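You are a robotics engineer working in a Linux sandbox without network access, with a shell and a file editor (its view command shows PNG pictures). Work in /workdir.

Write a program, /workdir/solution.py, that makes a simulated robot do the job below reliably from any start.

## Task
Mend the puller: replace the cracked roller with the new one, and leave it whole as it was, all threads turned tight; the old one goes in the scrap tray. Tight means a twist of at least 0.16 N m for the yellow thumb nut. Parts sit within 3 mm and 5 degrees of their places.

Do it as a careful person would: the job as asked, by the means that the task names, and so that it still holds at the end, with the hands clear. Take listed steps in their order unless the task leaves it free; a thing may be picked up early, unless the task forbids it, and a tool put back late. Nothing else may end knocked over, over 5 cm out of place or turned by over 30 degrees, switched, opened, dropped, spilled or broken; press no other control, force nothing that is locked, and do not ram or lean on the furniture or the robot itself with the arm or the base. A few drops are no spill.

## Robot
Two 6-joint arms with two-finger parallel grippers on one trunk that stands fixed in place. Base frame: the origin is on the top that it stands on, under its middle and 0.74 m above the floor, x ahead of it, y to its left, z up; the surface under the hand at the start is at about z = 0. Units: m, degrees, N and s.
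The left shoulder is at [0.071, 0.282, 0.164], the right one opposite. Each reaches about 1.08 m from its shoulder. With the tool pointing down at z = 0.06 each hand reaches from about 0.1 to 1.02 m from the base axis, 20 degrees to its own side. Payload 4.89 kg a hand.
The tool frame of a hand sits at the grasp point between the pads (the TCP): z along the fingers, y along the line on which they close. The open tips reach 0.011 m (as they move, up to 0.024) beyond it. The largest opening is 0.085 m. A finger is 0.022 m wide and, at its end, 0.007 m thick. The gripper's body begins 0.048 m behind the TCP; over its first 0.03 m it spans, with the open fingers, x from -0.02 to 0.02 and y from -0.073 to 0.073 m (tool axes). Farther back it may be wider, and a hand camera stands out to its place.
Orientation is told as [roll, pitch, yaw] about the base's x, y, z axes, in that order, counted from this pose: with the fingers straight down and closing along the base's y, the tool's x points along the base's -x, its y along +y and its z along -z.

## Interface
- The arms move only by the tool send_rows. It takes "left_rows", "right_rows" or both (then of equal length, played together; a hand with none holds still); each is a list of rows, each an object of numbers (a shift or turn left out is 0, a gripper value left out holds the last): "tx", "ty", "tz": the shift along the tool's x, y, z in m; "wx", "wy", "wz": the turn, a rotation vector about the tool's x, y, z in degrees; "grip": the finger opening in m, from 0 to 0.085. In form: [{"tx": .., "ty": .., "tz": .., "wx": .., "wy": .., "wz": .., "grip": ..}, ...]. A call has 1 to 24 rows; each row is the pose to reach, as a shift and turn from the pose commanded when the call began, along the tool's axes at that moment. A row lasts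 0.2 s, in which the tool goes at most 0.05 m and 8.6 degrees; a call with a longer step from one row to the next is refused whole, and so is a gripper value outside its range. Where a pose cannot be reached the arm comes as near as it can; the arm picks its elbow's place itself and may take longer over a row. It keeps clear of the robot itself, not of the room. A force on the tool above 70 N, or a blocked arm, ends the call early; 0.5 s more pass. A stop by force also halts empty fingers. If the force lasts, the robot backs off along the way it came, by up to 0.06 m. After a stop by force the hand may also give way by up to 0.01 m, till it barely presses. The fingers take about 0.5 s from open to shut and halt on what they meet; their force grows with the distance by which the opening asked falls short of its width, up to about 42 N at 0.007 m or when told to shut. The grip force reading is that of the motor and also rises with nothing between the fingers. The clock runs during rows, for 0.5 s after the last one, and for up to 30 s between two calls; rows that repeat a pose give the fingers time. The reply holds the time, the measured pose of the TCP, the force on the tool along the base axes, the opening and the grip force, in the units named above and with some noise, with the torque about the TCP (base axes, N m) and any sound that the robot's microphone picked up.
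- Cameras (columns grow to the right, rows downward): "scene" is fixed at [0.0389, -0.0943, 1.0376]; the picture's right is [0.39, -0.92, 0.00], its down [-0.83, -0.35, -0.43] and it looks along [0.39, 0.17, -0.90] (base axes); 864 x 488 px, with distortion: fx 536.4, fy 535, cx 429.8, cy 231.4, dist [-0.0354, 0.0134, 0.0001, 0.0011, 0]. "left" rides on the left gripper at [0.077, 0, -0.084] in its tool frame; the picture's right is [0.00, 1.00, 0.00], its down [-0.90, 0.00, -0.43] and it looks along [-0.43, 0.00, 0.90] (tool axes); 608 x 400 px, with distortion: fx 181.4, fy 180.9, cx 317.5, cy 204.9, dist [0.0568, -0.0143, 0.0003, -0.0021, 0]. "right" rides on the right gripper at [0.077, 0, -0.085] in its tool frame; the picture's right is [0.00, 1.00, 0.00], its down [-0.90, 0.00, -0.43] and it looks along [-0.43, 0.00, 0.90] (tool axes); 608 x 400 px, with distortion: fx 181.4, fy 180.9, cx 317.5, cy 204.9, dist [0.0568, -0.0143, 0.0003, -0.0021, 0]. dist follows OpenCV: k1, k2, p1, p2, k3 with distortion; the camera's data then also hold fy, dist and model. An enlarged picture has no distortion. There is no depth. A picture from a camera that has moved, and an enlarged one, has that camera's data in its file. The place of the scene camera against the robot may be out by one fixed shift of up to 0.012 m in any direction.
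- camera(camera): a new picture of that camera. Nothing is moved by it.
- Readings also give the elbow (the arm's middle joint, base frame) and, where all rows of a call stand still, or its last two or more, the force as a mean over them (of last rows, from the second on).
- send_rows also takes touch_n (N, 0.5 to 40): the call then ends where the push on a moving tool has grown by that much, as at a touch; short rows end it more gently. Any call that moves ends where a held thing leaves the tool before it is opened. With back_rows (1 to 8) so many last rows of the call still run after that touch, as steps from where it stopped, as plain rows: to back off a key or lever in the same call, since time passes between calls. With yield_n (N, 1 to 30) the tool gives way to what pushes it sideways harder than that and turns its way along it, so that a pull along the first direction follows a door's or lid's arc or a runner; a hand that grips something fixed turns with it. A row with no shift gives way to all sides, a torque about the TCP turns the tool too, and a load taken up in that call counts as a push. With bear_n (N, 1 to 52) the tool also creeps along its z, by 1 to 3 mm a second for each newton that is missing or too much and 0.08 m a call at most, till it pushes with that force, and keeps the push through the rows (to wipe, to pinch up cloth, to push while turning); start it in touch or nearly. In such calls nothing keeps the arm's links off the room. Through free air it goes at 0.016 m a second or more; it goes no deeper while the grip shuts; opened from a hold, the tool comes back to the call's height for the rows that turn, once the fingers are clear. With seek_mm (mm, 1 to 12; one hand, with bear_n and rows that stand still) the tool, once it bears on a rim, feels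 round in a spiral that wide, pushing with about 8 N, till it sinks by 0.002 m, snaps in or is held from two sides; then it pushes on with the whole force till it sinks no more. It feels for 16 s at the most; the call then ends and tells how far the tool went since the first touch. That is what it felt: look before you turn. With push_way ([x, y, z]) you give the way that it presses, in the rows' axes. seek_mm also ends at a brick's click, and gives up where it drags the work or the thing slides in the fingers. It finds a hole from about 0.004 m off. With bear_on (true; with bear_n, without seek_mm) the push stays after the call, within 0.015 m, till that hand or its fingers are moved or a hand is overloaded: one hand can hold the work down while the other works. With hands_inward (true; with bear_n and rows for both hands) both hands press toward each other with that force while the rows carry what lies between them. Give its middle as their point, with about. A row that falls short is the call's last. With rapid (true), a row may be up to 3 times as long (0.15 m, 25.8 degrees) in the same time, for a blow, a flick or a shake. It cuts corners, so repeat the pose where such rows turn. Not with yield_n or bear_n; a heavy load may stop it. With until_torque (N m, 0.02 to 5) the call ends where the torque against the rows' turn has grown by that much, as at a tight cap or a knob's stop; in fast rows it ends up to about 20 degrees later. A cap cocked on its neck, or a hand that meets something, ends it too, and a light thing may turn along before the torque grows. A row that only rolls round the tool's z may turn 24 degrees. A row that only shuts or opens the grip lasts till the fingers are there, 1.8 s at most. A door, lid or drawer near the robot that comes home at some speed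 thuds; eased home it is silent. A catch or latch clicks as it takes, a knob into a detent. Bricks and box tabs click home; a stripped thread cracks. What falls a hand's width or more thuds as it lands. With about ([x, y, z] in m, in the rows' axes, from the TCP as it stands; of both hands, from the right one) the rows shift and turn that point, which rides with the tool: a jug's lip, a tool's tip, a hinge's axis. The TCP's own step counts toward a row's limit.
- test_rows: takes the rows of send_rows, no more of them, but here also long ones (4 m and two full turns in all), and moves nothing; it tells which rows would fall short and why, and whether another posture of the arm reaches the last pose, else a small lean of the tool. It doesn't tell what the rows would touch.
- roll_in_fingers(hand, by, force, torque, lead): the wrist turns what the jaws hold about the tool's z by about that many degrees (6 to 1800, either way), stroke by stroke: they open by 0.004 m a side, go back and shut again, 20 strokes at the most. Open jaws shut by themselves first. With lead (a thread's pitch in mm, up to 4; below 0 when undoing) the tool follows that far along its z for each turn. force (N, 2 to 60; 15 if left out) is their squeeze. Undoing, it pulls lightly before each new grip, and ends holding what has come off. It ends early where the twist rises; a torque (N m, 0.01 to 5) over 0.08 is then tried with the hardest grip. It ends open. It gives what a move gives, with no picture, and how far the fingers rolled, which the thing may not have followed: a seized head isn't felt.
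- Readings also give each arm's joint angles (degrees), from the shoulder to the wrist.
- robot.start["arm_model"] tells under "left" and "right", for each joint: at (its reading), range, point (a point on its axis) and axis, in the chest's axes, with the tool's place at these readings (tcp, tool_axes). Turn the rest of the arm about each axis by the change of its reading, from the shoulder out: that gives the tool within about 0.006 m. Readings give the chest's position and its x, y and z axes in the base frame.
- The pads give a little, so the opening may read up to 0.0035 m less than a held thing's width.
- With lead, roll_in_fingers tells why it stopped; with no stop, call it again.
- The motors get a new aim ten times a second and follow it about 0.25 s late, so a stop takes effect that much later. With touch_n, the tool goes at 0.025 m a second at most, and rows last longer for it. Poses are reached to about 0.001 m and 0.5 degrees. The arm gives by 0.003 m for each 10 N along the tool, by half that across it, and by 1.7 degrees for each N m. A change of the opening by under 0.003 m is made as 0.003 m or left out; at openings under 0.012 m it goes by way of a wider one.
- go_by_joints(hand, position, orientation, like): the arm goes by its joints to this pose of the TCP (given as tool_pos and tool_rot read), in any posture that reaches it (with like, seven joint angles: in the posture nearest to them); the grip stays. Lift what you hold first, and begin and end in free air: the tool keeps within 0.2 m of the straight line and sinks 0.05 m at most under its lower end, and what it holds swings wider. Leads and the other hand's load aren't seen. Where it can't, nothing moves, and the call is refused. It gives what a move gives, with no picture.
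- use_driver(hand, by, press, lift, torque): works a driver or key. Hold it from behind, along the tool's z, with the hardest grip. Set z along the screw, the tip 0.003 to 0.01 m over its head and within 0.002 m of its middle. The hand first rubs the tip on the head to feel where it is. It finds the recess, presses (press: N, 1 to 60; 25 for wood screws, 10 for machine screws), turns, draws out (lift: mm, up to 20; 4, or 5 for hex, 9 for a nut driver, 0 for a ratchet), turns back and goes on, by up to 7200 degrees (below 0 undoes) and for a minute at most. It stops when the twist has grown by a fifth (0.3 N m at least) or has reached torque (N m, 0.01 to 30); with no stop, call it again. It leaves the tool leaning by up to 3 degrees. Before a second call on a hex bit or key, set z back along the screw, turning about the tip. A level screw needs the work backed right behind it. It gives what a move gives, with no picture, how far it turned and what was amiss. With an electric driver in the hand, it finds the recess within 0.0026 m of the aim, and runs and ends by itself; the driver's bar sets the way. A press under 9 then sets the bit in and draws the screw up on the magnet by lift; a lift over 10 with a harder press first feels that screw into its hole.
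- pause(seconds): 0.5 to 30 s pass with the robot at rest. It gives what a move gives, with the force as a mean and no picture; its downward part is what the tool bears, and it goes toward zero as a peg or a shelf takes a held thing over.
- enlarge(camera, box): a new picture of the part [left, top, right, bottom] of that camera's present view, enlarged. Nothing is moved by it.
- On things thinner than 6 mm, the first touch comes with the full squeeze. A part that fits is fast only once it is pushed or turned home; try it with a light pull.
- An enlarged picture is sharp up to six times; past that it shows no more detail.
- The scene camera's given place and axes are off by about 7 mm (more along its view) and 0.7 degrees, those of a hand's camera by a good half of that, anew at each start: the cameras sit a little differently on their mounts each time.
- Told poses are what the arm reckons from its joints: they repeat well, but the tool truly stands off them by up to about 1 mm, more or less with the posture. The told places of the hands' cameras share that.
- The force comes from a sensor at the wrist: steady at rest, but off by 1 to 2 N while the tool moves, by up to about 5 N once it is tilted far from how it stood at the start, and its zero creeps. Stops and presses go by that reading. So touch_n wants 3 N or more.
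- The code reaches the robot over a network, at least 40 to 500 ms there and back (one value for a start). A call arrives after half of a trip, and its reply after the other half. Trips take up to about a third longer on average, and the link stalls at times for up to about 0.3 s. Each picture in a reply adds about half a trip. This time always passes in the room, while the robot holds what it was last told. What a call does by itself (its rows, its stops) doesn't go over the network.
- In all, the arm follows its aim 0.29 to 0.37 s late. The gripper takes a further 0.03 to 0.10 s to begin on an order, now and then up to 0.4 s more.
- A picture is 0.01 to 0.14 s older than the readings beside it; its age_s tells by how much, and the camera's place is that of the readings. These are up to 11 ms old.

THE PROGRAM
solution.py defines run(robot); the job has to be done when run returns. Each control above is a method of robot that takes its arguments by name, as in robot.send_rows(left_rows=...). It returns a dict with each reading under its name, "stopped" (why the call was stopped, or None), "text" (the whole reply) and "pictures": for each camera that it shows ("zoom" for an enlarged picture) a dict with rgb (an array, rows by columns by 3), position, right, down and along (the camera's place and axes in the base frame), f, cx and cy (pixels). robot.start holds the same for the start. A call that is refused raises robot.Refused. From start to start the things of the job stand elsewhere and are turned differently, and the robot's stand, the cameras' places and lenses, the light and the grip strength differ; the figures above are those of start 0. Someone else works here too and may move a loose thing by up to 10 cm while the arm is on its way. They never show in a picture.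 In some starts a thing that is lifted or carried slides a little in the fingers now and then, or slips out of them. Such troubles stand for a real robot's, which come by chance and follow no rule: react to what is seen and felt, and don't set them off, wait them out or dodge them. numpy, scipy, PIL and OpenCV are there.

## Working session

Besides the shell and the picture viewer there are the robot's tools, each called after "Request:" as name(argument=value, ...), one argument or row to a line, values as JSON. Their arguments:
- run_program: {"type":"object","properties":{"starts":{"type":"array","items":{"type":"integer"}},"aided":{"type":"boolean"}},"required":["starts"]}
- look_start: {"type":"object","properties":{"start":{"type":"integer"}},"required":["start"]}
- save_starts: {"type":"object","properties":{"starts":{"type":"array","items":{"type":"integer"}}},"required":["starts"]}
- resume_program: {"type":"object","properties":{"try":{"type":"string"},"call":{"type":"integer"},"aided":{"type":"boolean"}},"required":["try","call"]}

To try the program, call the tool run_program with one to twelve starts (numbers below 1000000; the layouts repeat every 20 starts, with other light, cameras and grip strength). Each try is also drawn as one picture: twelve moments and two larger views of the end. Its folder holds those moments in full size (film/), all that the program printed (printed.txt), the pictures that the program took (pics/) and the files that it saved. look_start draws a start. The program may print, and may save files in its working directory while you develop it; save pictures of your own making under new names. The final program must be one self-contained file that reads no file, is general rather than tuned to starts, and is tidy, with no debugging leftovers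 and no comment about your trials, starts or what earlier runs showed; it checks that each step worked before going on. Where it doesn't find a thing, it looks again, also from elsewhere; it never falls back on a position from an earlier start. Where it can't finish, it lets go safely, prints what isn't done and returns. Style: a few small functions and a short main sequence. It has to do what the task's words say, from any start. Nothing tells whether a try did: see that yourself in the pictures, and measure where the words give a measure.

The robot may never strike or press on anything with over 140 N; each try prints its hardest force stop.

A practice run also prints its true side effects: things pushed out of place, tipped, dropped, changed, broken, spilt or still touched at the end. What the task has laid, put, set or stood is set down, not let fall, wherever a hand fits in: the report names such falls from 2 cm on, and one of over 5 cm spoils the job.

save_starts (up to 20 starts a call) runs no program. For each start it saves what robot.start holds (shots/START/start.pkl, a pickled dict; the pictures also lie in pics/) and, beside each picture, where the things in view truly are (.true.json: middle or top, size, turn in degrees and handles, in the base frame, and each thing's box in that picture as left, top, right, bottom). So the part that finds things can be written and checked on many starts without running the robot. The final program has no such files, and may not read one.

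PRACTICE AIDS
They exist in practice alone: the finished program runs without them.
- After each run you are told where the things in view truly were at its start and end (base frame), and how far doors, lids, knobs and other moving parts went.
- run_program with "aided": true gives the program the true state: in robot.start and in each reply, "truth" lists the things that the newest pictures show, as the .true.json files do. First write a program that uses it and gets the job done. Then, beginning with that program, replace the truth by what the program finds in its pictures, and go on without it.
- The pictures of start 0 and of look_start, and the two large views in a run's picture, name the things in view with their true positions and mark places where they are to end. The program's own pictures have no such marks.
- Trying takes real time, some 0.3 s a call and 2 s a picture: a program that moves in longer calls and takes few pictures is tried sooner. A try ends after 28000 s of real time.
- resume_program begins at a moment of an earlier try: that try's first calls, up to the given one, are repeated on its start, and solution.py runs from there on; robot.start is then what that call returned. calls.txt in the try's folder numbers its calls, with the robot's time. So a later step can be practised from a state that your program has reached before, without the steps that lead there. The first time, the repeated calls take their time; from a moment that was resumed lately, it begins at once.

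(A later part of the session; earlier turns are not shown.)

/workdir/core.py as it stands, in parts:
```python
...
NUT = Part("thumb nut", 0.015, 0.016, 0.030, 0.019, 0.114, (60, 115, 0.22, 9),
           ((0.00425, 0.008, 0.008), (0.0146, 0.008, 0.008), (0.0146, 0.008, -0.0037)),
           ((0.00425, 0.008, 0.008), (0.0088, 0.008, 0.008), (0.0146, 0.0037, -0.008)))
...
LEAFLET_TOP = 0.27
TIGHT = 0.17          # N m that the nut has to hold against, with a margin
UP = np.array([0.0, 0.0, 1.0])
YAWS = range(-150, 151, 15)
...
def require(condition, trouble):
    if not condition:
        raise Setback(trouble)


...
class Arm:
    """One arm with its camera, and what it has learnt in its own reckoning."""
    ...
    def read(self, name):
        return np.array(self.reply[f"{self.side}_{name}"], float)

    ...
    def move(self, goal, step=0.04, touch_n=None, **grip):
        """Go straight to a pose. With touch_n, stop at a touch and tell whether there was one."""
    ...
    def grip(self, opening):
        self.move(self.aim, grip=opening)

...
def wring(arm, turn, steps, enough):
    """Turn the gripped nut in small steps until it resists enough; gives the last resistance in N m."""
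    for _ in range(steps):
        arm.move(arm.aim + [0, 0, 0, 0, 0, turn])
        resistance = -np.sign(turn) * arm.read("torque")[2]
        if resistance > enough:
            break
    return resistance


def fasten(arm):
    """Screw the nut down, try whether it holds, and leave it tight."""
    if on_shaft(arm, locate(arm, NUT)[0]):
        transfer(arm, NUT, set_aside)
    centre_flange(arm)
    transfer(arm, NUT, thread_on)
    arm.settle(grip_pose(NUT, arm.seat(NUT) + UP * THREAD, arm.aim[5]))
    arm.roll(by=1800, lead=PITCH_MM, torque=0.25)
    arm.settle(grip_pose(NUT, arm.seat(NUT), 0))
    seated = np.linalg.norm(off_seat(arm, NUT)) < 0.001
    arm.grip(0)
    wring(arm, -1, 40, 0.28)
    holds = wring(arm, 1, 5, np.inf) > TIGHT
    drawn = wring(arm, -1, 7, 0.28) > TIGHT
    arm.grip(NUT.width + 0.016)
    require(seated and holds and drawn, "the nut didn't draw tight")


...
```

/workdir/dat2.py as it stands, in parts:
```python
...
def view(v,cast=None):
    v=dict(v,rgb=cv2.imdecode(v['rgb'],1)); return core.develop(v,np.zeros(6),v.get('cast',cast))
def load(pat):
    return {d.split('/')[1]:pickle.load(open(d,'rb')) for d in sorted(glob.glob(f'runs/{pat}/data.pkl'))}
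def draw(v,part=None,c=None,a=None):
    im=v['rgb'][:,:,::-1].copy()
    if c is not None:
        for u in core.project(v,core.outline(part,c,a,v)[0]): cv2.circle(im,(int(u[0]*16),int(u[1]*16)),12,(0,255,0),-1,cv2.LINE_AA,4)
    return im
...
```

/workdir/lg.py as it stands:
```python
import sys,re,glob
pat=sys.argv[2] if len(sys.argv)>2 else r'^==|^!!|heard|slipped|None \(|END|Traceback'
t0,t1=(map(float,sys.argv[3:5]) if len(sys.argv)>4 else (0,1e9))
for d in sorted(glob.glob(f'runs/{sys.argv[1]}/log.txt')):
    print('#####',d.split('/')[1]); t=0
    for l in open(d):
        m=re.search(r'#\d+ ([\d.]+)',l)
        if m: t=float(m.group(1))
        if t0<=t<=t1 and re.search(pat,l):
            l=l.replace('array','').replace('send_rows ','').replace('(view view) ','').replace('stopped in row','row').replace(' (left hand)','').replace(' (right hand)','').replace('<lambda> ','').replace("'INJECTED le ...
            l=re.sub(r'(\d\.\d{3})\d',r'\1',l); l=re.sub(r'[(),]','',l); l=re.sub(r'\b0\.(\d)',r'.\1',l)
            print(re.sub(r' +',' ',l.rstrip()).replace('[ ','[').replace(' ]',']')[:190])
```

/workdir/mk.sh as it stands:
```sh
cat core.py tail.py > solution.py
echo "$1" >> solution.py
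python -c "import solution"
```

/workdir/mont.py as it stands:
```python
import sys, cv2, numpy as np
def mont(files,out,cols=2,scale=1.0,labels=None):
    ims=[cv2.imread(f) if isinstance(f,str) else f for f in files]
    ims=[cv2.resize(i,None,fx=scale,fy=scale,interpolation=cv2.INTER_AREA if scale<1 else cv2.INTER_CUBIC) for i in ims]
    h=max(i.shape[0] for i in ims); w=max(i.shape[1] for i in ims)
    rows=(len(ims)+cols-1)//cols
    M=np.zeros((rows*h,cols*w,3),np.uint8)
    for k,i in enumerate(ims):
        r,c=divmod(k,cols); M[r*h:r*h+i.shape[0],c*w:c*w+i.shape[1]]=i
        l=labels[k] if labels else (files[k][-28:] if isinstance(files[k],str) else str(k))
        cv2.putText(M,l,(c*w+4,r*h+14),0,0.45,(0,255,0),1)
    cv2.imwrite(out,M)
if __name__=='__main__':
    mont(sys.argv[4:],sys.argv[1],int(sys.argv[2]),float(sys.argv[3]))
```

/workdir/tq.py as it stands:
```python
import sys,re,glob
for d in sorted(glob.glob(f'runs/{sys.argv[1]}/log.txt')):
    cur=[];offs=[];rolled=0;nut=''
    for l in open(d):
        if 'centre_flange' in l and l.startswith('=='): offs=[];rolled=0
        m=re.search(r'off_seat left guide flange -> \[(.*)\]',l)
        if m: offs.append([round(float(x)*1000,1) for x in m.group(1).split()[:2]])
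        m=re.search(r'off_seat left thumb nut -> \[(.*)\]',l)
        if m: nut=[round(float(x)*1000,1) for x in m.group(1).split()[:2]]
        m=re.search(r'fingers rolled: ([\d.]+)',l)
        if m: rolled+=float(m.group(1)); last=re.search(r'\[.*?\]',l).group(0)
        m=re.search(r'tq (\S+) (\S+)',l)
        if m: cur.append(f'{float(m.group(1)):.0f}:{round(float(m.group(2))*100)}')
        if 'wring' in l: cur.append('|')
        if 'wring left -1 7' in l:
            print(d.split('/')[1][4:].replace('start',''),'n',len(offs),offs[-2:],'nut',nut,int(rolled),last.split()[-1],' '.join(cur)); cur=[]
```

```bash
cd /workdir && cat > exp1.py <<'EOF'

def run(robot):
    arm = Arm(robot, "left")
    def show(tag):
        rep = robot.camera(camera="left")
        t = {x['name']: x for x in rep.get('truth', []) if 'centre' in x}
        n, f = t.get('yellow thumb nut', {}), t.get('guide flange', {})
        print(tag, 'yaw', arm.read('tool_rot')[2], 'tq', arm.read('torque'), 'F', arm.read('force'), 'op', arm.read('opening'), 'nut', n.get('centre'), n.get('yaw'), 'fl', f.get('centre'), f.get('yaw'))
        return n
    print(show('start'))
    for turn, count in ((-1, 2), (1, 12), (-1, 14)):
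        for _ in range(count):
            arm.move(arm.aim + [0, 0, 0, 0, 0, turn])
            show(turn)
EOF
cat core.py exp1.py > solution.py; python tq.py '053_start31[24]'
```

```text
312 n 7 [[-0.2, 0.5], [-0.6, 0.1]] nut [0.4, -0.0] 2167 0.134] -0:34 | -0:5 1:-1 2:4 3:2 4:-2 | 3:5 2:4 1:1 0:3 -1:1 -2:4 -3:3 |
314 n 9 [[-0.1, -0.0], [-0.1, 0.5]] nut [-0.2, 0.1] 2143 0.1349] -1:29 | -0:-16 0:-25 2:-24 3:-23 4:-22 | 4:22 2:27 1:24 0:25 -0:23 -2:13 -3:14 |
314 n 2 [[-0.1, 0.4], [-0.3, 0.1]] nut [0.3, 0.0] 2138 0.1337] -0:31 | -0:-15 0:-24 2:-24 3:-22 4:-28 | 4:20 3:32 |
```

Request:
resume_program(
  try="runs/058_start416",
  call=546,
  aided=true,
)

```text
start 416: the program ran to its end; ended at 979 s after 57 calls; force stops 0; side effects: wp nut is still touched; picture: runs/059_start416/film.png
truly, at the start (base frame, m): new roller middle [0.226, 0.198, 0.02], turned -98.0 degrees; guide flange middle [0.3, 0.024, 0.098], turned -90.0 degrees; yellow thumb nut middle [0.3, 0.024, 0.114], turned -90.0 degrees; cracked roller middle [0.3, 0.024, 0.07], turned -90.0 degrees; scrap tray top [0.3, -0.27, 0.004], turned 90.0 degrees; leaflet middle [0.532, 0.093, 0.133], turned -91.0 degrees; thread cone middle [0.453, -0.4, 0.068], turned 3.0 degrees; scrap tray middle [0.3, -0.27, 0.015], turned -90.0 degrees
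truly, at the end (base frame, m): new roller middle [0.3, 0.024, 0.07], turned -35.0 degrees; guide flange middle [0.3, 0.024, 0.098], turned -90.0 degrees; yellow thumb nut middle [0.3, 0.024, 0.114], turned 135.0 degrees; cracked roller middle [0.296, -0.27, 0.024], turned -135.0 degrees; scrap tray top [0.3, -0.27, 0.004], turned 90.0 degrees; leaflet middle [0.532, 0.093, 0.133], turned -91.0 degrees; scrap tray middle [0.3, -0.27, 0.015], turned -90.0 degrees; thread cone middle [0.453, -0.4, 0.068], turned 3.0 degrees
93 nut [0.3, 0.024, 0.114] 142.0 fl [0.3, 0.024, 0.098] -90.0
1 yaw 4.7 tq [ 0.07 -0.08 -0.27] F [-0.4 -0.1 -0.3] op 0.0293 nut [0.3, 0.024, 0.114] 142.0 fl [0.3, 0.024, 0.098] -90.0
1 yaw 5.6 tq [ 0.06 -0.03 -0.26] F [ 0.  -0.2  0.1] op 0.0293 nut [0.3, 0.024, 0.114] 143.0 fl [0.3, 0.024, 0.098] -90.0
1 yaw 6.5 tq [ 0.   -0.04 -0.25] F [-0.3  0.2  0. ] op 0.0293 nut [0.3, 0.024, 0.114] 143.0 fl [0.3, 0.024, 0.098] -90.0
1 yaw 7.6 tq [ 0.03 -0.1  -0.21] F [-0.5  0.  -0.4] op 0.0293 nut [0.3, 0.024, 0.114] 144.0 fl [0.3, 0.024, 0.098] -90.0
1 yaw 8.5 tq [ 0.07 -0.05 -0.21] F [-0.3 -0.3 -0.1] op 0.0293 nut [0.3, 0.024, 0.114] 145.0 fl [0.3, 0.024, 0.098] -90.0
1 yaw 9.8 tq [ 0.01 -0.06 -0.19] F [-0.4  0.2  0.1] op 0.0293 nut [0.3, 0.024, 0.114] 146.0 fl [0.3, 0.024, 0.098] -90.0
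-1 yaw 9.7 tq [ 0.03 -0.06  0.24] F [-0.5 -0.2  0. ] op 0.0293 nut [0.3, 0.024, 0.114] 146.0 fl [0.3, 0.024, 0.098] -90.0
-1 yaw 8.6 tq [-0.02 -0.08  0.28] F [-0.8 -0.1  0.5] op 0.0293 nut [0.3, 0.024, 0.114] 145.0 fl [0.3, 0.024, 0.098] -90.0
-1 yaw 7.4 tq [ 0.08 -0.03  0.29] F [-0.4 -0.8  0.2] op 0.0293 nut [0.3, 0.024, 0.114] 144.0 fl [0.3, 0.024, 0.098] -90.0
-1 yaw 6.4 tq [ 0.06 -0.1   0.32] F [-0.9 -0.6 -0.1] op 0.0293 nut [0.3, 0.024, 0.114] 143.0 fl [0.3, 0.024, 0.098] -90.0
-1 yaw 5.3 tq [ 0.06 -0.1   0.32] F [-0.9 -0.4  0.4] op 0.0293 nut [0.3, 0.024, 0.114] 142.0 fl [0.3, 0.024, 0.098] -90.0
-1 yaw 4.5 tq [ 0.12 -0.11  0.32] F [-1.1 -1.   0.2] op 0.0293 nut [0.3, 0.024, 0.114] 141.0 fl [0.3, 0.024, 0.098] -90.0
-1 yaw 3.6 tq [ 0.04 -0.08  0.34] F [-0.7 -0.4  0.5] op 0.0293 nut [0.3, 0.024, 0.114] 140.0 fl [0.3, 0.024, 0.098] -90.0
-1 yaw 2.5 tq [ 0.03 -0.05  0.33] F [-0.4 -0.3  0.1] op 0.0293 nut [0.3, 0.024, 0.114] 139.0 fl [0.3, 0.024, 0.098] -90.0
-1 yaw 1.3 tq [ 0.07 -0.04  0.34] F [-0.5 -0.6  0.3] op 0.0293 nut [0.3, 0.024, 0.114] 139.0 fl [0.3, 0.024, 0.098] -90.0
-1 yaw 0.7 tq [ 0.01 -0.09  0.32] F [-0.8 -0.3  0.2] op 0.0293 nut [0.3, 0.024, 0.114] 138.0 fl [0.3, 0.024, 0.098] -90.0
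-1 yaw -0.5 tq [ 0.04 -0.07  0.33] F [-0.9 -0.5  0.6] op 0.0293 nut [0.3, 0.024, 0.114] 137.0 fl [0.3, 0.024, 0.098] -90.0
-1 yaw -1.6 tq [-0.02 -0.08  0.33] F [-0.7  0.   0.2] op 0.0293 nut [0.3, 0.024, 0.114] 136.0 fl [0.3, 0.024, 0.098] -90.0
-1 yaw -2.5 tq [ 0.02 -0.02  0.33] F [-0.4 -0.3  0.5] op 0.0293 nut [0.3, 0.024, 0.114] 135.0 fl [0.3, 0.024, 0.098] -90.0
-1 yaw -3.0 tq [ 0.11 -0.06  0.57] F [-0.8 -1.8  0. ] op 0.0293 nut [0.3, 0.024, 0.114] 135.0 fl [0.3, 0.024, 0.098] -90.0
```

```bash
cd /workdir && head -c 2500 runs/059_start416/printed.txt; cp core.py solution.py
```

```text
start yaw -0.1 tq [ 0.1  -0.1   0.03] F [-0.7 -0.6  0.6] op 0.0296 nut [0.3, 0.024, 0.114] 143.0 fl [0.3, 0.024, 0.098] -90.0
{'name': 'yellow thumb nut', 'centre': [0.3, 0.024, 0.114], 'size': [0.03, 0.03, 0.016], 'yaw': 143.0, 'tilt': 0, 'foot_top_z': [0.106, 0.122]}
-1 yaw -0.6 tq [ 0.08 -0.04  0.3 ] F [-0.5 -0.6 -0.1] op 0.0296 nut [0.3, 0.024, 0.114] 142.0 fl [0.3, 0.024, 0.098] -90.0
-1 yaw -1.5 tq [ 0.06 -0.03  0.32] F [-0.4 -0.4  0.5] op 0.0296 nut [0.3, 0.024, 0.114] 142.0 fl [0.3, 0.024, 0.098] -90.0
1 yaw -1.3 tq [ 0.05 -0.08 -0.14] F [-0.3  0.1  0. ] op 0.0296 nut [0.3, 0.024, 0.114] 142.0 fl [0.3, 0.024, 0.098] -90.0
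1 yaw -0.5 tq [ 0.05 -0.06 -0.22] F [-0.5  0.   0.4] op 0.0296 nut [0.3, 0.024, 0.114] 142.0 fl [0.3, 0.024, 0.098] -90.0
1 yaw 0.8 tq [ 0.04 -0.05 -0.21] F [-0.3  0.2  0.4] op 0.0296 nut [0.3, 0.024, 0.114] 142.0 fl [0.3, 0.024, 0.098] -90.0
1 yaw 1.5 tq [-0.01 -0.04 -0.18] F [-0.2  0.4  0.5] op 0.0296 nut [0.3, 0.024, 0.114] 142.0 fl [0.3, 0.024, 0.098] -90.0
1 yaw 3.0 tq [ 0.07 -0.11 -0.11] F [-0.7  0.   0.1] op 0.0293 nut [0.3, 0.024, 0.114] 142.0 fl [0.3, 0.024, 0.098] -90.0
1 yaw 3.6 tq [ 0.08 -0.08 -0.19] F [-0.5 -0.3  0. ] op 0.0293 nut [0.3, 0.024, 0.114] 142.0 fl [0.3, 0.024, 0.098] -90.0
1 yaw 4.7 tq [ 0.07 -0.08 -0.27] F [-0.4 -0.1 -0.3] op 0.0293 nut [0.3, 0.024, 0.114] 142.0 fl [0.3, 0.024, 0.098] -90.0
1 yaw 5.6 tq [ 0.06 -0.03 -0.26] F [ 0.  -0.2  0.1] op 0.0293 nut [0.3, 0.024, 0.114] 143.0 fl [0.3, 0.024, 0.098] -90.0
1 yaw 6.5 tq [ 0.   -0.04 -0.25] F [-0.3  0.2  0. ] op 0.0293 nut [0.3, 0.024, 0.114] 143.0 fl [0.3, 0.024, 0.098] -90.0
1 yaw 7.6 tq [ 0.03 -0.1  -0.21] F [-0.5  0.  -0.4] op 0.0293 nut [0.3, 0.024, 0.114] 144.0 fl [0.3, 0.024, 0.098] -90.0
1 yaw 8.5 tq [ 0.07 -0.05 -0.21] F [-0.3 -0.3 -0.1] op 0.0293 nut [0.3, 0.024, 0.114] 145.0 fl [0.3, 0.024, 0.098] -90.0
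1 yaw 9.8 tq [ 0.01 -0.06 -0.19] F [-0.4  0.2  0.1] op 0.0293 nut [0.3, 0.024, 0.114] 146.0 fl [0.3, 0.024, 0.098] -90.0
-1 yaw 9.7 tq [ 0.03 -0.06  0.24] F [-0.5 -0.2  0. ] op 0.0293 nut [0.3, 0.024, 0.114] 146.0 fl [0.3, 0.024, 0.098] -90.0
-1 yaw 8.6 tq [-0.02 -0.08  0.28] F [-0.8 -0.1  0.5] op 0.0293 nut [0.3, 0.024, 0.114] 145.0 fl [0.3, 0.024, 0.098] -90.0
-1 yaw 7.4 tq [ 0.08 -0.03  0.29] F [-0.4 -0.8  0.2] op 0.0293 nut [0.3, 0.024, 0.114] 144.0 fl [0.3, 0.024, 0.098] -90.0
-1 yaw 6.4 tq [ 0.06 -0.1   0.32] F [-0.9 -0.6 -0.1] op 0.0293 nut [0.3, 0.024, 0.114] 143.0 fl [0.3, 0.024, 0.098] -90.0
-1 yaw 5.3 tq [ 0.06 -0.1   0.32] F [-0.9 
```

```bash
cd /workdir && python - <<'EOF'
s = open('core.py').read()

def sub(a, b):
    global s
    assert s.count(a) == 1, (s.count(a), a)
    s = s.replace(a, b)

sub('''    """Turn the gripped nut in small steps until it resists enough; gives the last resistance in N m."""
    for _ in range(steps):
        arm.move(arm.aim + [0, 0, 0, 0, 0, turn])
        resistance = -np.sign(turn) * arm.read("torque")[2]
        if resistance > enough:
            break
    return resistance
''', '''    """Turn the gripped nut in small steps until it resists enough; gives the greatest resistance in N m."""
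    peak = 0.0
    for _ in range(steps):
        arm.move(arm.aim + [0, 0, 0, 0, 0, turn])
        peak = max(peak, -np.sign(turn) * arm.read("torque")[2])
        if peak > enough:
            break
    return peak
''')
sub('''    wring(arm, -1, 40, 0.28)
    holds = wring(arm, 1, 5, np.inf) > TIGHT
    drawn = wring(arm, -1, 7, 0.28) > TIGHT
''', '''    wring(arm, -1, 40, FIRM)
    holds = wring(arm, 1, 14, TIGHT) > TIGHT
    drawn = wring(arm, -1, 16, FIRM) > TIGHT
''')
sub('''TIGHT = 0.17          # N m that the nut has to hold against, with a margin
''', '''TIGHT = 0.19          # N m that the nut has to hold against, with a margin
FIRM = 0.28           # N m with which it is drawn up
''')
open('core.py', 'w').write(s)
EOF
sed -i "s/'wring left -1 7'/'wring left -1 7' in l or 'wring left -1 16'/" tq.py
python lg.py 058_start413 '.' | grep -B8 -A14 'in the way' | cut -c1-170; python lg.py 058_start412 '.' | grep -B4 -A9 'slipped' | grep -v sightings | cut -c1-170
```

```text
 fit 33 new 1 guess [.300 .124 .07] -> [.300 .124 .07] [-0. -0. 1.] .5 .0
 off_seat left new -> [.000 0. 0.]
== #357 608.2 pick left flange
 sightings flange -> [.198 .204 .006]
 fit 35 flange 2 guess [.200 .204 .007] -> [.198 .204 .006] [0. -.01 1.] .46 3.4
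 choose left flange [.198 .204 .007] <84> cost -> [.198 .204 .028 0. 0. -75.]
 fit 36 flange 1 guess [.198 .204 .007] -> [.199 .204 .007] [0. -.01 1.] .47 .0
 #386 648.9 left [.196 .204 .040] [-1.0 -.1 -74.5] op .031 row 8: TOUCH []
!! pick something is in the way beside the flange
== #386 648.9 pick left flange
 sightings flange -> [.198 .204 .006]
 fit 38 flange 2 guess [.198 .204 .007] -> [.199 .204 .006] [0. -.01 1.] .46 5.6
 choose left flange [.199 .204 .007] <84> cost -> [.199 .204 .028 0. 0. -150.]
 fit 39 flange 1 guess [.199 .204 .007] -> [.200 .204 .007] [0. -.01 1.] .45 .0
== #417 693.3 thread_on left
 choose left flange [.300 .124 .098] [.300 .124 .119 0. -.049 -90.] [.300 .124 .119 0. -.049 90.] -> [.300 .124 .119 0. -.049 -90.]
 fit 40 flange 1 guess [.300 .124 .158] -> [.298 .124 .160] [-.02 -.01 1.] .44 .1
 gauge [1.887 -.518 -2.143] lean -.6
 choose left flange [.300 .124 .098] [.300 .122 .117 0. -.570 -90.] [.299 .125 .117 0. -.570 90.] -> [.300 .122 .117 0. -.570 -90.]
 settle 7 [-.029 -.04]
 #436 716.4 left [.300 .122 .118] [.2 -.3 -90.1] op .025 row 15: TOUCH []
 fit 41 flange 1 guess [.300 .124 .098] -> [.299 .123 .098] [-0. -0. 1.] .29 .0
 off_seat left flange -> [-.000 -.000 0.]
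 fit 23 flange 1 guess [.249 .125 .097] -> [.249 .124 .097] [.01 -.02 1.] .37 .0
== #218 465.6 lay left [.129 .044 0.]
 choose left flange [.129 .044 0.] <42> -> [.129 .045 .029 0. -.861 -90.]
 #224 481.2 left [.129 .045 .064] [-.2 -.7 -90.0] op .0 row 7: the held thing left the tool []
!! lay the flange slipped out of the fingers
== #224 481.2 pick left flange
 fit 25 flange 2 guess [.249 .125 .097] -> [.254 .126 .082] [-.97 .26 -.01] .24 3.0
 fit 26 flange 2 guess [.126 .042 .006] -> [.127 .042 .006] [.01 -.01 1.] .42 5.4
 choose left flange [.127 .042 .007] <84> cost -> [.127 .042 .028 0. 0. 15.]
 fit 27 flange 1 guess [.127 .042 .007] -> [.127 .042 .007] [.01 -.01 1.] .47 .0
== #282 545.2 lay left [.329 .264 0.]
 choose left flange [.329 .264 0.] <42> -> [.329 .265 .029 0. -.259 -90.]
 #288 569.4 left [.329 .264 .028] [-.1 -.1 -89.8] op .024 row 18: TOUCH []
--
 #445 827.3 left [.327 .264 .027] [.1 -.4 -89.8] op .032 row 11: TOUCH []
== #447 830.2 thread_on left
 choose left flange [.249 .124 .098] [.248 .124 .118 0. -.998 -90.] [.251 .125 .118 0. -.998 90.] -> [.248 .124 .118 0. -.998 -90.]
 #450 834.5 left [.327 .264 .179] [.2 -.5 -89.8] op .0 row 11: the held thing left the tool ['heard: thud']
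!! thread_on the flange slipped out of the fingers
== #450 834.5 pick left flange
 fit 42 flange 2 guess [.329 .266 .007] -> [.326 .266 .007] [-0. -.02 1.] .44 3.2
 choose left flange [.326 .266 .007] <84> cost -> [.326 .266 .029 0. 0. -105.]
 fit 43 flange 1 guess [.326 .266 .007] -> [.325 .265 .007] [-0. -.02 1.] .48 .0
== #480 885.3 thread_on left
 choose left flange [.249 .124 .098] [.249 .125 .119 0. -1.135 -90.] [.249 .124 .119 0. -1.135 90.] -> [.249 .125 .119 0. -1.135 -90.]
 fit 44 flange 1 guess [.249 .124 .158] -> [.249 .124 .158] [-.02 .03 1.] .39 .1
 gauge [-.709 -.276 .035] lean .8
```

```bash
cd /workdir && python - <<'EOF'
s = open('core.py').read()

def sub(a, b):
    global s
    assert s.count(a) == 1, (s.count(a), a)
    s = s.replace(a, b)

sub('''    holds = wring(arm, 1, 14, TIGHT) > TIGHT
    drawn = wring(arm, -1, 16, FIRM) > TIGHT
    arm.grip(NUT.width + 0.016)
    require(seated and holds and drawn, "the nut didn't draw tight")
''', '''    held = wring(arm, 1, 14, TIGHT)
    drawn = wring(arm, -1, 16, FIRM)
    arm.grip(NUT.width + 0.016)
    require(seated and min(held, drawn) > TIGHT, "the nut didn't draw tight")
    print(f"The nut held against {held:.2f} N m and is drawn up with {drawn:.2f} N m.")
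''')
open('core.py', 'w').write(s)
EOF
bash mk.sh ""
```

```text
(no output)
```

Request:
run_program(
  starts=[600,601,602,603,604,605,607,608,609,616,617,619],
)

```text
start 600: the program ran to its end; ended at 1015 s after 504 calls; force stops 0; side effects: none; picture: runs/060_start600/film.png
truly, at the start (base frame, m): new roller middle [0.343, 0.23, 0.02], turned 41.0 degrees; guide flange middle [0.3, 0.024, 0.098], turned -90.0 degrees; yellow thumb nut middle [0.3, 0.024, 0.114], turned -90.0 degrees; cracked roller middle [0.3, 0.024, 0.07], turned -90.0 degrees; scrap tray top [0.3, -0.27, 0.004], turned 90.0 degrees; thread cone middle [0.453, -0.4, 0.068], turned 3.0 degrees; leaflet middle [0.546, -0.043, 0.133], turned -93.0 degrees; scrap tray middle [0.3, -0.27, 0.015], turned -90.0 degrees
truly, at the end (base frame, m): new roller middle [0.3, 0.024, 0.07], turned 25.0 degrees; guide flange middle [0.3, 0.024, 0.098], turned -90.0 degrees; yellow thumb nut middle [0.3, 0.024, 0.114], turned 127.0 degrees; cracked roller middle [0.3, -0.269, 0.024], turned -45.0 degrees; scrap tray top [0.3, -0.27, 0.004], turned 90.0 degrees; thread cone middle [0.453, -0.4, 0.068], turned 3.0 degrees; leaflet middle [0.546, -0.043, 0.133], turned -93.0 degrees; scrap tray middle [0.3, -0.27, 0.015], turned -90.0 degrees
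The nut held against 0.25 N m and is drawn up with 0.30 N m.

start 601: the program ran to its end; ended at 900 s after 533 calls; force stops 0; side effects: none; picture: runs/060_start601/film.png
truly, at the start (base frame, m): new roller middle [0.373, 0.108, 0.02], turned 21.0 degrees; guide flange middle [0.25, 0.074, 0.098], turned -90.0 degrees; yellow thumb nut middle [0.25, 0.074, 0.114], turned -90.0 degrees; cracked roller middle [0.25, 0.074, 0.07], turned -90.0 degrees; scrap tray top [0.25, -0.22, 0.004], turned 90.0 degrees; leaflet middle [0.54, -0.061, 0.133], turned -89.0 degrees; thread cone middle [0.403, -0.35, 0.068], turned 3.0 degrees
truly, at the end (base frame, m): new roller middle [0.25, 0.074, 0.07], turned 83.0 degrees; guide flange middle [0.25, 0.074, 0.098], turned -90.0 degrees; yellow thumb nut middle [0.25, 0.074, 0.114], turned 152.0 degrees; cracked roller middle [0.251, -0.222, 0.024], turned -30.0 degrees; scrap tray top [0.25, -0.22, 0.004], turned 90.0 degrees; thread cone middle [0.403, -0.35, 0.068], turned 3.0 degrees; leaflet middle [0.54, -0.061, 0.133], turned -89.0 degrees
Setback: the new roller has to be set down and taken anew
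Setback: the new roller slipped out of the fingers
The nut held against 0.28 N m and is drawn up with 0.29 N m.

start 602: the program ran to its end; ended at 1046 s after 552 calls; force stops 0; side effects: none; picture: runs/060_start602/film.png
truly, at the start (base frame, m): new roller middle [0.18, 0.127, 0.02], turned 170.0 degrees; guide flange middle [0.3, 0.024, 0.098], turned -90.0 degrees; yellow thumb nut middle [0.3, 0.024, 0.114], turned -90.0 degrees; cracked roller middle [0.3, 0.024, 0.07], turned -90.0 degrees; scrap tray top [0.3, -0.27, 0.004], turned 90.0 degrees; leaflet middle [0.546, 0.106, 0.133], turned -80.0 degrees; thread cone middle [0.453, -0.4, 0.068], turned 3.0 degrees; scrap tray middle [0.3, -0.27, 0.015], turned -90.0 degrees
truly, at the end (base frame, m): new roller middle [0.3, 0.024, 0.07], turned -151.0 degrees; guide flange middle [0.3, 0.024, 0.098], turned -90.0 degrees; yellow thumb nut middle [0.3, 0.024, 0.114], turned 135.0 degrees; cracked roller middle [0.301, -0.268, 0.024], turned -45.0 degrees; scrap tray top [0.3, -0.27, 0.004], turned 90.0 degrees; thread cone middle [0.453, -0.4, 0.068], turned 3.0 degrees; leaflet middle [0.546, 0.106, 0.133], turned -80.0 degrees; scrap tray middle [0.3, -0.27, 0.015], turned -90.0 degrees
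Setback: the guide flange is no longer where it was
The nut held against 0.27 N m and is drawn up with 0.42 N m.

start 603: the program ran to its end; ended at 954 s after 554 calls; force stops 0; side effects: none; picture: runs/060_start603/film.png
truly, at the start (base frame, m): new roller middle [0.215, 0.143, 0.02], turned -180.0 degrees; guide flange middle [0.25, -0.026, 0.098], turned -90.0 degrees; yellow thumb nut middle [0.25, -0.026, 0.114], turned -90.0 degrees; cracked roller middle [0.25, -0.026, 0.07], turned -90.0 degrees; scrap tray top [0.25, -0.32, 0.004], turned 90.0 degrees; leaflet middle [0.571, 0.042, 0.133], turned -91.0 degrees; thread cone middle [0.403, -0.45, 0.068], turned 3.0 degrees
truly, at the end (base frame, m): new roller middle [0.25, -0.026, 0.07], turned 144.0 degrees; guide flange middle [0.25, -0.026, 0.098], turned -90.0 degrees; yellow thumb nut middle [0.25, -0.026, 0.114], turned 124.0 degrees; cracked roller middle [0.251, -0.323, 0.024], turned -94.0 degrees; scrap tray top [0.251, -0.32, 0.004], turned 90.0 degrees; thread cone middle [0.403, -0.45, 0.068], turned 3.0 degrees; leaflet middle [0.571, 0.042, 0.133], turned -91.0 degrees
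Setback: the new roller is no longer where it was
The nut held against 0.21 N m and is drawn up with 0.30 N m.

start 604: the program ran to its end; ended at 908 s after 580 calls; force stops 0; side effects: none; picture: runs/060_start604/film.png
truly, at the start (base frame, m): new roller middle [0.244, 0.246, 0.02], turned 52.0 degrees; guide flange middle [0.3, 0.074, 0.098], turned -90.0 degrees; yellow thumb nut middle [0.3, 0.074, 0.114], turned -90.0 degrees; cracked roller middle [0.3, 0.074, 0.07], turned -90.0 degrees; scrap tray top [0.3, -0.22, 0.004], turned 90.0 degrees; leaflet middle [0.564, -0.008, 0.133], turned -106.0 degrees; thread cone middle [0.453, -0.35, 0.068], turned 3.0 degrees; scrap tray middle [0.3, -0.22, 0.015], turned -90.0 degrees
truly, at the end (base frame, m): new roller middle [0.3, 0.074, 0.07], turned 34.0 degrees; guide flange middle [0.3, 0.074, 0.098], turned -60.0 degrees; yellow thumb nut middle [0.3, 0.074, 0.114], turned 138.0 degrees; cracked roller middle [0.299, -0.221, 0.024], turned -45.0 degrees; scrap tray top [0.3, -0.22, 0.004], turned 90.0 degrees; thread cone middle [0.453, -0.35, 0.068], turned 3.0 degrees; leaflet middle [0.564, -0.008, 0.133], turned -106.0 degrees; scrap tray middle [0.3, -0.22, 0.015], turned -90.0 degrees
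The nut held against 0.24 N m and is drawn up with 0.30 N m.

start 605: the program ran to its end; ended at 839 s after 491 calls; force stops 0; side effects: none; picture: runs/060_start605/film.png
truly, at the start (base frame, m): new roller middle [0.138, 0.084, 0.02], turned -60.0 degrees; guide flange middle [0.25, 0.074, 0.098], turned -90.0 degrees; yellow thumb nut middle [0.25, 0.074, 0.114], turned -90.0 degrees; cracked roller middle [0.25, 0.074, 0.07], turned -90.0 degrees; scrap tray top [0.25, -0.22, 0.004], turned 90.0 degrees; leaflet middle [0.504, 0.08, 0.133], turned -94.0 degrees; thread cone middle [0.403, -0.35, 0.068], turned 3.0 degrees; scrap tray middle [0.25, -0.22, 0.015], turned -90.0 degrees
truly, at the end (base frame, m): new roller middle [0.25, 0.074, 0.07], turned -37.0 degrees; guide flange middle [0.25, 0.074, 0.098], turned -90.0 degrees; yellow thumb nut middle [0.25, 0.074, 0.114], turned 110.0 degrees; cracked roller middle [0.254, -0.223, 0.024], turned -150.0 degrees; scrap tray top [0.25, -0.22, 0.004], turned 90.0 degrees; thread cone middle [0.403, -0.35, 0.068], turned 3.0 degrees; leaflet middle [0.504, 0.08, 0.133], turned -94.0 degrees
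The nut held against 0.21 N m and is drawn up with 0.30 N m.

start 607: the program ran to its end; ended at 1099 s after 591 calls; force stops 0; side effects: none; picture: runs/060_start607/film.png
truly, at the start (base frame, m): new roller middle [0.333, 0.173, 0.02], turned -170.0 degrees; guide flange middle [0.25, 0.074, 0.098], turned -90.0 degrees; yellow thumb nut middle [0.25, 0.074, 0.114], turned -90.0 degrees; cracked roller middle [0.25, 0.074, 0.07], turned -90.0 degrees; scrap tray top [0.25, -0.22, 0.004], turned 90.0 degrees; leaflet middle [0.494, 0.081, 0.133], turned -85.0 degrees; thread cone middle [0.403, -0.35, 0.068], turned 3.0 degrees
truly, at the end (base frame, m): new roller middle [0.25, 0.074, 0.07], turned -95.0 degrees; guide flange middle [0.25, 0.074, 0.098], turned -90.0 degrees; yellow thumb nut middle [0.25, 0.074, 0.114], turned 142.0 degrees; cracked roller middle [0.251, -0.222, 0.024], turned -30.0 degrees; scrap tray top [0.25, -0.22, 0.004], turned 90.0 degrees; thread cone middle [0.403, -0.35, 0.068], turned 3.0 degrees; leaflet middle [0.494, 0.081, 0.133], turned -85.0 degrees
The nut held against 0.21 N m and is drawn up with 0.30 N m.

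start 608: the program ran to its end; ended at 1099 s after 594 calls; force stops 0; side effects: none; picture: runs/060_start608/film.png
truly, at the start (base frame, m): new roller middle [0.387, 0.253, 0.02], turned 10.0 degrees; guide flange middle [0.3, 0.124, 0.098], turned -90.0 degrees; yellow thumb nut middle [0.3, 0.124, 0.114], turned -90.0 degrees; cracked roller middle [0.3, 0.124, 0.07], turned -90.0 degrees; scrap tray top [0.3, -0.17, 0.004], turned 90.0 degrees; leaflet middle [0.547, 0.197, 0.133], turned -94.0 degrees; thread cone middle [0.453, -0.3, 0.068], turned 3.0 degrees; scrap tray middle [0.3, -0.17, 0.015], turned -90.0 degrees
truly, at the end (base frame, m): new roller middle [0.3, 0.124, 0.07], turned 84.0 degrees; guide flange middle [0.3, 0.124, 0.098], turned -90.0 degrees; yellow thumb nut middle [0.3, 0.124, 0.114], turned 111.0 degrees; cracked roller middle [0.298, -0.169, 0.024], turned -30.0 degrees; scrap tray top [0.3, -0.17, 0.004], turned 90.0 degrees; leaflet middle [0.547, 0.197, 0.133], turned -94.0 degrees; thread cone middle [0.453, -0.3, 0.068], turned 3.0 degrees
Setback: the new roller is no longer where it was
The nut held against 0.24 N m and is drawn up with 0.29 N m.

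start 609: the program ran to its end; ended at 946 s after 578 calls; force stops 0; side effects: none; picture: runs/060_start609/film.png
truly, at the start (base frame, m): new roller middle [0.18, 0.023, 0.02], turned 49.0 degrees; guide flange middle [0.3, 0.074, 0.098], turned -90.0 degrees; yellow thumb nut middle [0.3, 0.074, 0.114], turned -90.0 degrees; cracked roller middle [0.3, 0.074, 0.07], turned -90.0 degrees; scrap tray top [0.3, -0.22, 0.004], turned 90.0 degrees; leaflet middle [0.516, 0.104, 0.133], turned -95.0 degrees; thread cone middle [0.453, -0.35, 0.068], turned 3.0 degrees; scrap tray middle [0.3, -0.22, 0.015], turned -90.0 degrees
truly, at the end (base frame, m): new roller middle [0.3, 0.074, 0.07], turned 87.0 degrees; guide flange middle [0.3, 0.074, 0.098], turned -90.0 degrees; yellow thumb nut middle [0.3, 0.074, 0.114], turned 140.0 degrees; cracked roller middle [0.299, -0.217, 0.024], turned -30.0 degrees; scrap tray top [0.3, -0.22, 0.004], turned 90.0 degrees; thread cone middle [0.453, -0.35, 0.068], turned 3.0 degrees; leaflet middle [0.516, 0.104, 0.133], turned -95.0 degrees; scrap tray middle [0.3, -0.22, 0.015], turned -90.0 degrees
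The nut held against 0.20 N m and is drawn up with 0.29 N m.

start 616: the program ran to its end; ended at 933 s after 556 calls; force stops 0; side effects: none; picture: runs/060_start616/film.png
truly, at the start (base frame, m): new roller middle [0.226, 0.198, 0.02], turned -98.0 degrees; guide flange middle [0.3, 0.024, 0.098], turned -90.0 degrees; yellow thumb nut middle [0.3, 0.024, 0.114], turned -90.0 degrees; cracked roller middle [0.3, 0.024, 0.07], turned -90.0 degrees; scrap tray top [0.3, -0.27, 0.004], turned 90.0 degrees; leaflet middle [0.532, 0.093, 0.133], turned -91.0 degrees; thread cone middle [0.453, -0.4, 0.068], turned 3.0 degrees
truly, at the end (base frame, m): new roller middle [0.3, 0.024, 0.07], turned -35.0 degrees; guide flange middle [0.3, 0.024, 0.098], turned -90.0 degrees; yellow thumb nut middle [0.3, 0.024, 0.114], turned 127.0 degrees; cracked roller middle [0.301, -0.27, 0.024], turned -150.0 degrees; scrap tray top [0.3, -0.27, 0.004], turned 90.0 degrees; thread cone middle [0.453, -0.4, 0.068], turned 3.0 degrees; leaflet middle [0.532, 0.093, 0.133], turned -91.0 degrees; scrap tray middle [0.3, -0.27, 0.015], turned -90.0 degrees
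Setback: the new roller slipped out of the fingers
The nut held against 0.21 N m and is drawn up with 0.30 N m.

start 617: the program ran to its end; ended at 986 s after 583 calls; force stops 0; side effects: none; picture: runs/060_start617/film.png
truly, at the start (base frame, m): new roller middle [0.104, 0.051, 0.02], turned -65.0 degrees; guide flange middle [0.2, 0.024, 0.098], turned -90.0 degrees; yellow thumb nut middle [0.2, 0.024, 0.114], turned -90.0 degrees; cracked roller middle [0.2, 0.024, 0.07], turned -90.0 degrees; scrap tray top [0.2, -0.27, 0.004], turned 90.0 degrees; thread cone middle [0.353, -0.4, 0.068], turned 3.0 degrees; leaflet middle [0.462, -0.118, 0.133], turned -100.0 degrees
truly, at the end (base frame, m): new roller middle [0.2, 0.024, 0.07], turned -155.0 degrees; guide flange middle [0.2, 0.024, 0.098], turned -90.0 degrees; yellow thumb nut middle [0.2, 0.024, 0.114], turned 136.0 degrees; cracked roller middle [0.199, -0.275, 0.024], turned -90.0 degrees; scrap tray top [0.2, -0.27, 0.004], turned 90.0 degrees; leaflet middle [0.462, -0.118, 0.133], turned -100.0 degrees; thread cone middle [0.353, -0.4, 0.068], turned 3.0 degrees
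The nut held against 0.27 N m and is drawn up with 0.29 N m.

start 619: the program ran to its end; ended at 960 s after 572 calls; force stops 0; side effects: none; picture: runs/060_start619/film.png
truly, at the start (base frame, m): new roller middle [0.248, 0.218, 0.02], turned 109.0 degrees; guide flange middle [0.3, -0.026, 0.098], turned -90.0 degrees; yellow thumb nut middle [0.3, -0.026, 0.114], turned -90.0 degrees; cracked roller middle [0.3, -0.026, 0.07], turned -90.0 degrees; scrap tray top [0.3, -0.32, 0.004], turned 90.0 degrees; leaflet middle [0.531, -0.039, 0.133], turned -96.0 degrees; thread cone middle [0.453, -0.45, 0.068], turned 3.0 degrees; scrap tray middle [0.3, -0.32, 0.015], turned -90.0 degrees
truly, at the end (base frame, m): new roller middle [0.3, -0.026, 0.07], turned 84.0 degrees; guide flange middle [0.3, -0.026, 0.098], turned -90.0 degrees; yellow thumb nut middle [0.3, -0.026, 0.114], turned 89.0 degrees; cracked roller middle [0.3, -0.318, 0.024], turned -165.0 degrees; scrap tray top [0.3, -0.32, 0.004], turned 90.0 degrees; thread cone middle [0.453, -0.45, 0.068], turned 3.0 degrees; leaflet middle [0.531, -0.039, 0.133], turned -96.0 degrees; scrap tray middle [0.3, -0.32, 0.015], turned -90.0 degrees
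Setback: the cracked roller slipped out of the fingers
The nut held against 0.31 N m and is drawn up with 0.38 N m.
```

```bash
cd /workdir && cat dat2.py | head -40 && python - <<'EOF'
import pickle,glob
for d in sorted(glob.glob('runs/05[0-6]_start*/data.pkl')):
    try: D=pickle.load(open(d,'rb'))
    except Exception as e: continue
    hits=[(i,x['part'],x['truth'][2],len(x['views'])) for i,x in enumerate(D) if x['kind']=='fit' and 'roller' in x['part'] and x.get('truth') and x['truth'][2]>60 and x['found'] is not None]
    if hits: print(d,hits[:8])
EOF
```

```text
import pickle,glob,numpy as np,cv2
from mont import mont
import core
np.set_printoptions(precision=3,suppress=True,linewidth=220)
def view(v,cast=None):
    v=dict(v,rgb=cv2.imdecode(v['rgb'],1)); return core.develop(v,np.zeros(6),v.get('cast',cast))
def load(pat):
    return {d.split('/')[1]:pickle.load(open(d,'rb')) for d in sorted(glob.glob(f'runs/{pat}/data.pkl'))}
def draw(v,part=None,c=None,a=None):
    im=v['rgb'][:,:,::-1].copy()
    if c is not None:
        for u in core.project(v,core.outline(part,c,a,v)[0]): cv2.circle(im,(int(u[0]*16),int(u[1]*16)),12,(0,255,0),-1,cv2.LINE_AA,4)
    return im
PARTS={p.name:p for p in (core.NUT,core.FLANGE,core.NEW,core.OLD)}
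TN={'thumb nut':'yellow thumb nut'}
runs/053_start301/data.pkl [(33, 'cracked roller', 90, 2), (34, 'cracked roller', 90, 1), (36, 'cracked roller', 90, 2), (37, 'cracked roller', 90, 1)]
runs/053_start315/data.pkl [(29, 'cracked roller', 180, 2), (30, 'cracked roller', 180, 2), (31, 'cracked roller', 180, 1), (33, 'cracked roller', 180, 2)]
runs/056_start301/data.pkl [(29, 'cracked roller', 180, 2), (33, 'cracked roller', 180, 2), (37, 'cracked roller', 180, 2), (38, 'cracked roller', 180, 2), (39, 'cracked roller', 180, 2), (42, 'cracked roller', 180, 2), (47, 'cracked roller', 180, 2), (49, 'cracked roller', 180, 2)]
```

```bash
cd /workdir && python - <<'EOF'
from dat2 import *
D=load('053_start315')['053_start315']
ims=[]
for i,x in enumerate(D):
    if x['kind']=='fit' and x['part']=='cracked roller' and len(x['views'])==1:
        print(i,x['truth']); ims.append(cv2.resize(draw(view(x['views'][0])),(380,380)))
cv2.imwrite('/tmp/r.png',np.hstack(ims[:3]))
EOF
```

```text
26 ([0.3, 0.074, 0.07], -90.0, 0)
31 ([0.311, -0.266, 0.024], 113.0, 180)
```

View /tmp/r.png

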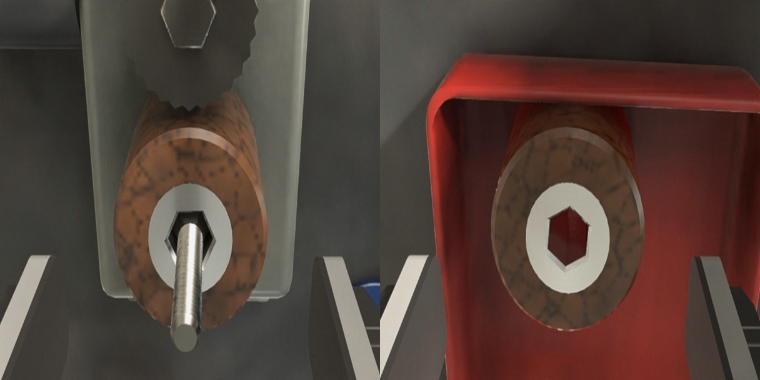

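```bash
cd /workdir && cp core.py old/core_060.py && python - <<'EOF'
import ast, re
s = open('core.py').read()
tree = ast.parse(s)
names = [n.name for n in ast.walk(tree) if isinstance(n, (ast.FunctionDef, ast.ClassDef))]
names += [t.id for n in tree.body if isinstance(n, ast.Assign) for tt in n.targets for t in ast.walk(tt) if isinstance(t, ast.Name)]
names += [a.asname or a.name for n in tree.body if isinstance(n, (ast.Import, ast.ImportFrom)) for a in n.names]
print('used once only:', [n for n in names if len(re.findall(rf'\b{n}\b', s)) < 2])
print('suspicious:', re.findall(r'truth|open\(|pickle|imwrite|TODO|debug|trial', s))
print('lines', s.count('\n'), 'longest', max(map(len, s.split('\n'))))
EOF
cp core.py solution.py && python -c "import solution" && sed -n '/^def fasten/,$p' solution.py
```

```text
used once only: ['__init__']
suspicious: []
lines 840 longest 119
def fasten(arm):
    """Screw the nut down, try whether it holds, and leave it tight."""
    if on_shaft(arm, locate(arm, NUT)[0]):
        transfer(arm, NUT, set_aside)
    centre_flange(arm)
    transfer(arm, NUT, thread_on)
    arm.settle(grip_pose(NUT, arm.seat(NUT) + UP * THREAD, arm.aim[5]))
    arm.roll(by=1800, lead=PITCH_MM, torque=0.25)
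    arm.settle(grip_pose(NUT, arm.seat(NUT), 0))
    seated = np.linalg.norm(off_seat(arm, NUT)) < 0.001
    arm.grip(0)
    wring(arm, -1, 40, FIRM)
    held = wring(arm, 1, 14, TIGHT)
    drawn = wring(arm, -1, 16, FIRM)
    arm.grip(NUT.width + 0.016)
    require(seated and min(held, drawn) > TIGHT, "the nut didn't draw tight")
    print(f"The nut held against {held:.2f} N m and is drawn up with {drawn:.2f} N m.")


# ---------------------------------------------------------------- the job

def prepared(step, arm, *arguments):
    """Do a step with empty hands and the other arm out of the way."""
    withdraw(arm.other)
    if arm.load:
        set_aside(arm)
    step(arm, *arguments)


def persist(robot, action, *arguments, tries=12):
    """Try something until it works, and tell whether it did; a search in vain counts for several tries."""
    while tries > 0:
        try:
            action(*arguments)
            return True
        except (Setback, robot.Refused) as trouble:
            print(f"Setback: {trouble}")
            tries -= 4 if isinstance(trouble, Astray) else 1
    return False


def let_go(arm):
    """The last resort for a part that can't be set aside: lower it where it is and open the fingers."""
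    arm.lower(0.01, 4)
    arm.release()
    arm.park()


def run(robot):
    left, right = Arm(robot, "left"), Arm(robot, "right")
    left.other, right.other = right, left
    steps = [("find the puller with the right hand", find_puller, right),
             ("find the puller with the left hand", find_puller, left),
             ("take off the nut", transfer, left, NUT, set_aside),
             ("take off the flange", transfer, left, FLANGE, set_aside),
             ("put the cracked roller in the tray", transfer, right, OLD, scrap),
             ("fit the new roller", fit_roller, left),
             ("fit the flange", fit_flange, left),
             ("screw the nut tight", fasten, left)]
    while steps and persist(robot, prepared, *steps[0][1:]):
        steps.pop(0)
    if steps:
        print("Not done:", "; ".join(what for what, *_ in steps))
    for arm in (left, right):
        if not persist(robot, withdraw, arm, tries=4) and arm.load:
            persist(robot, let_go, arm, tries=1)
```

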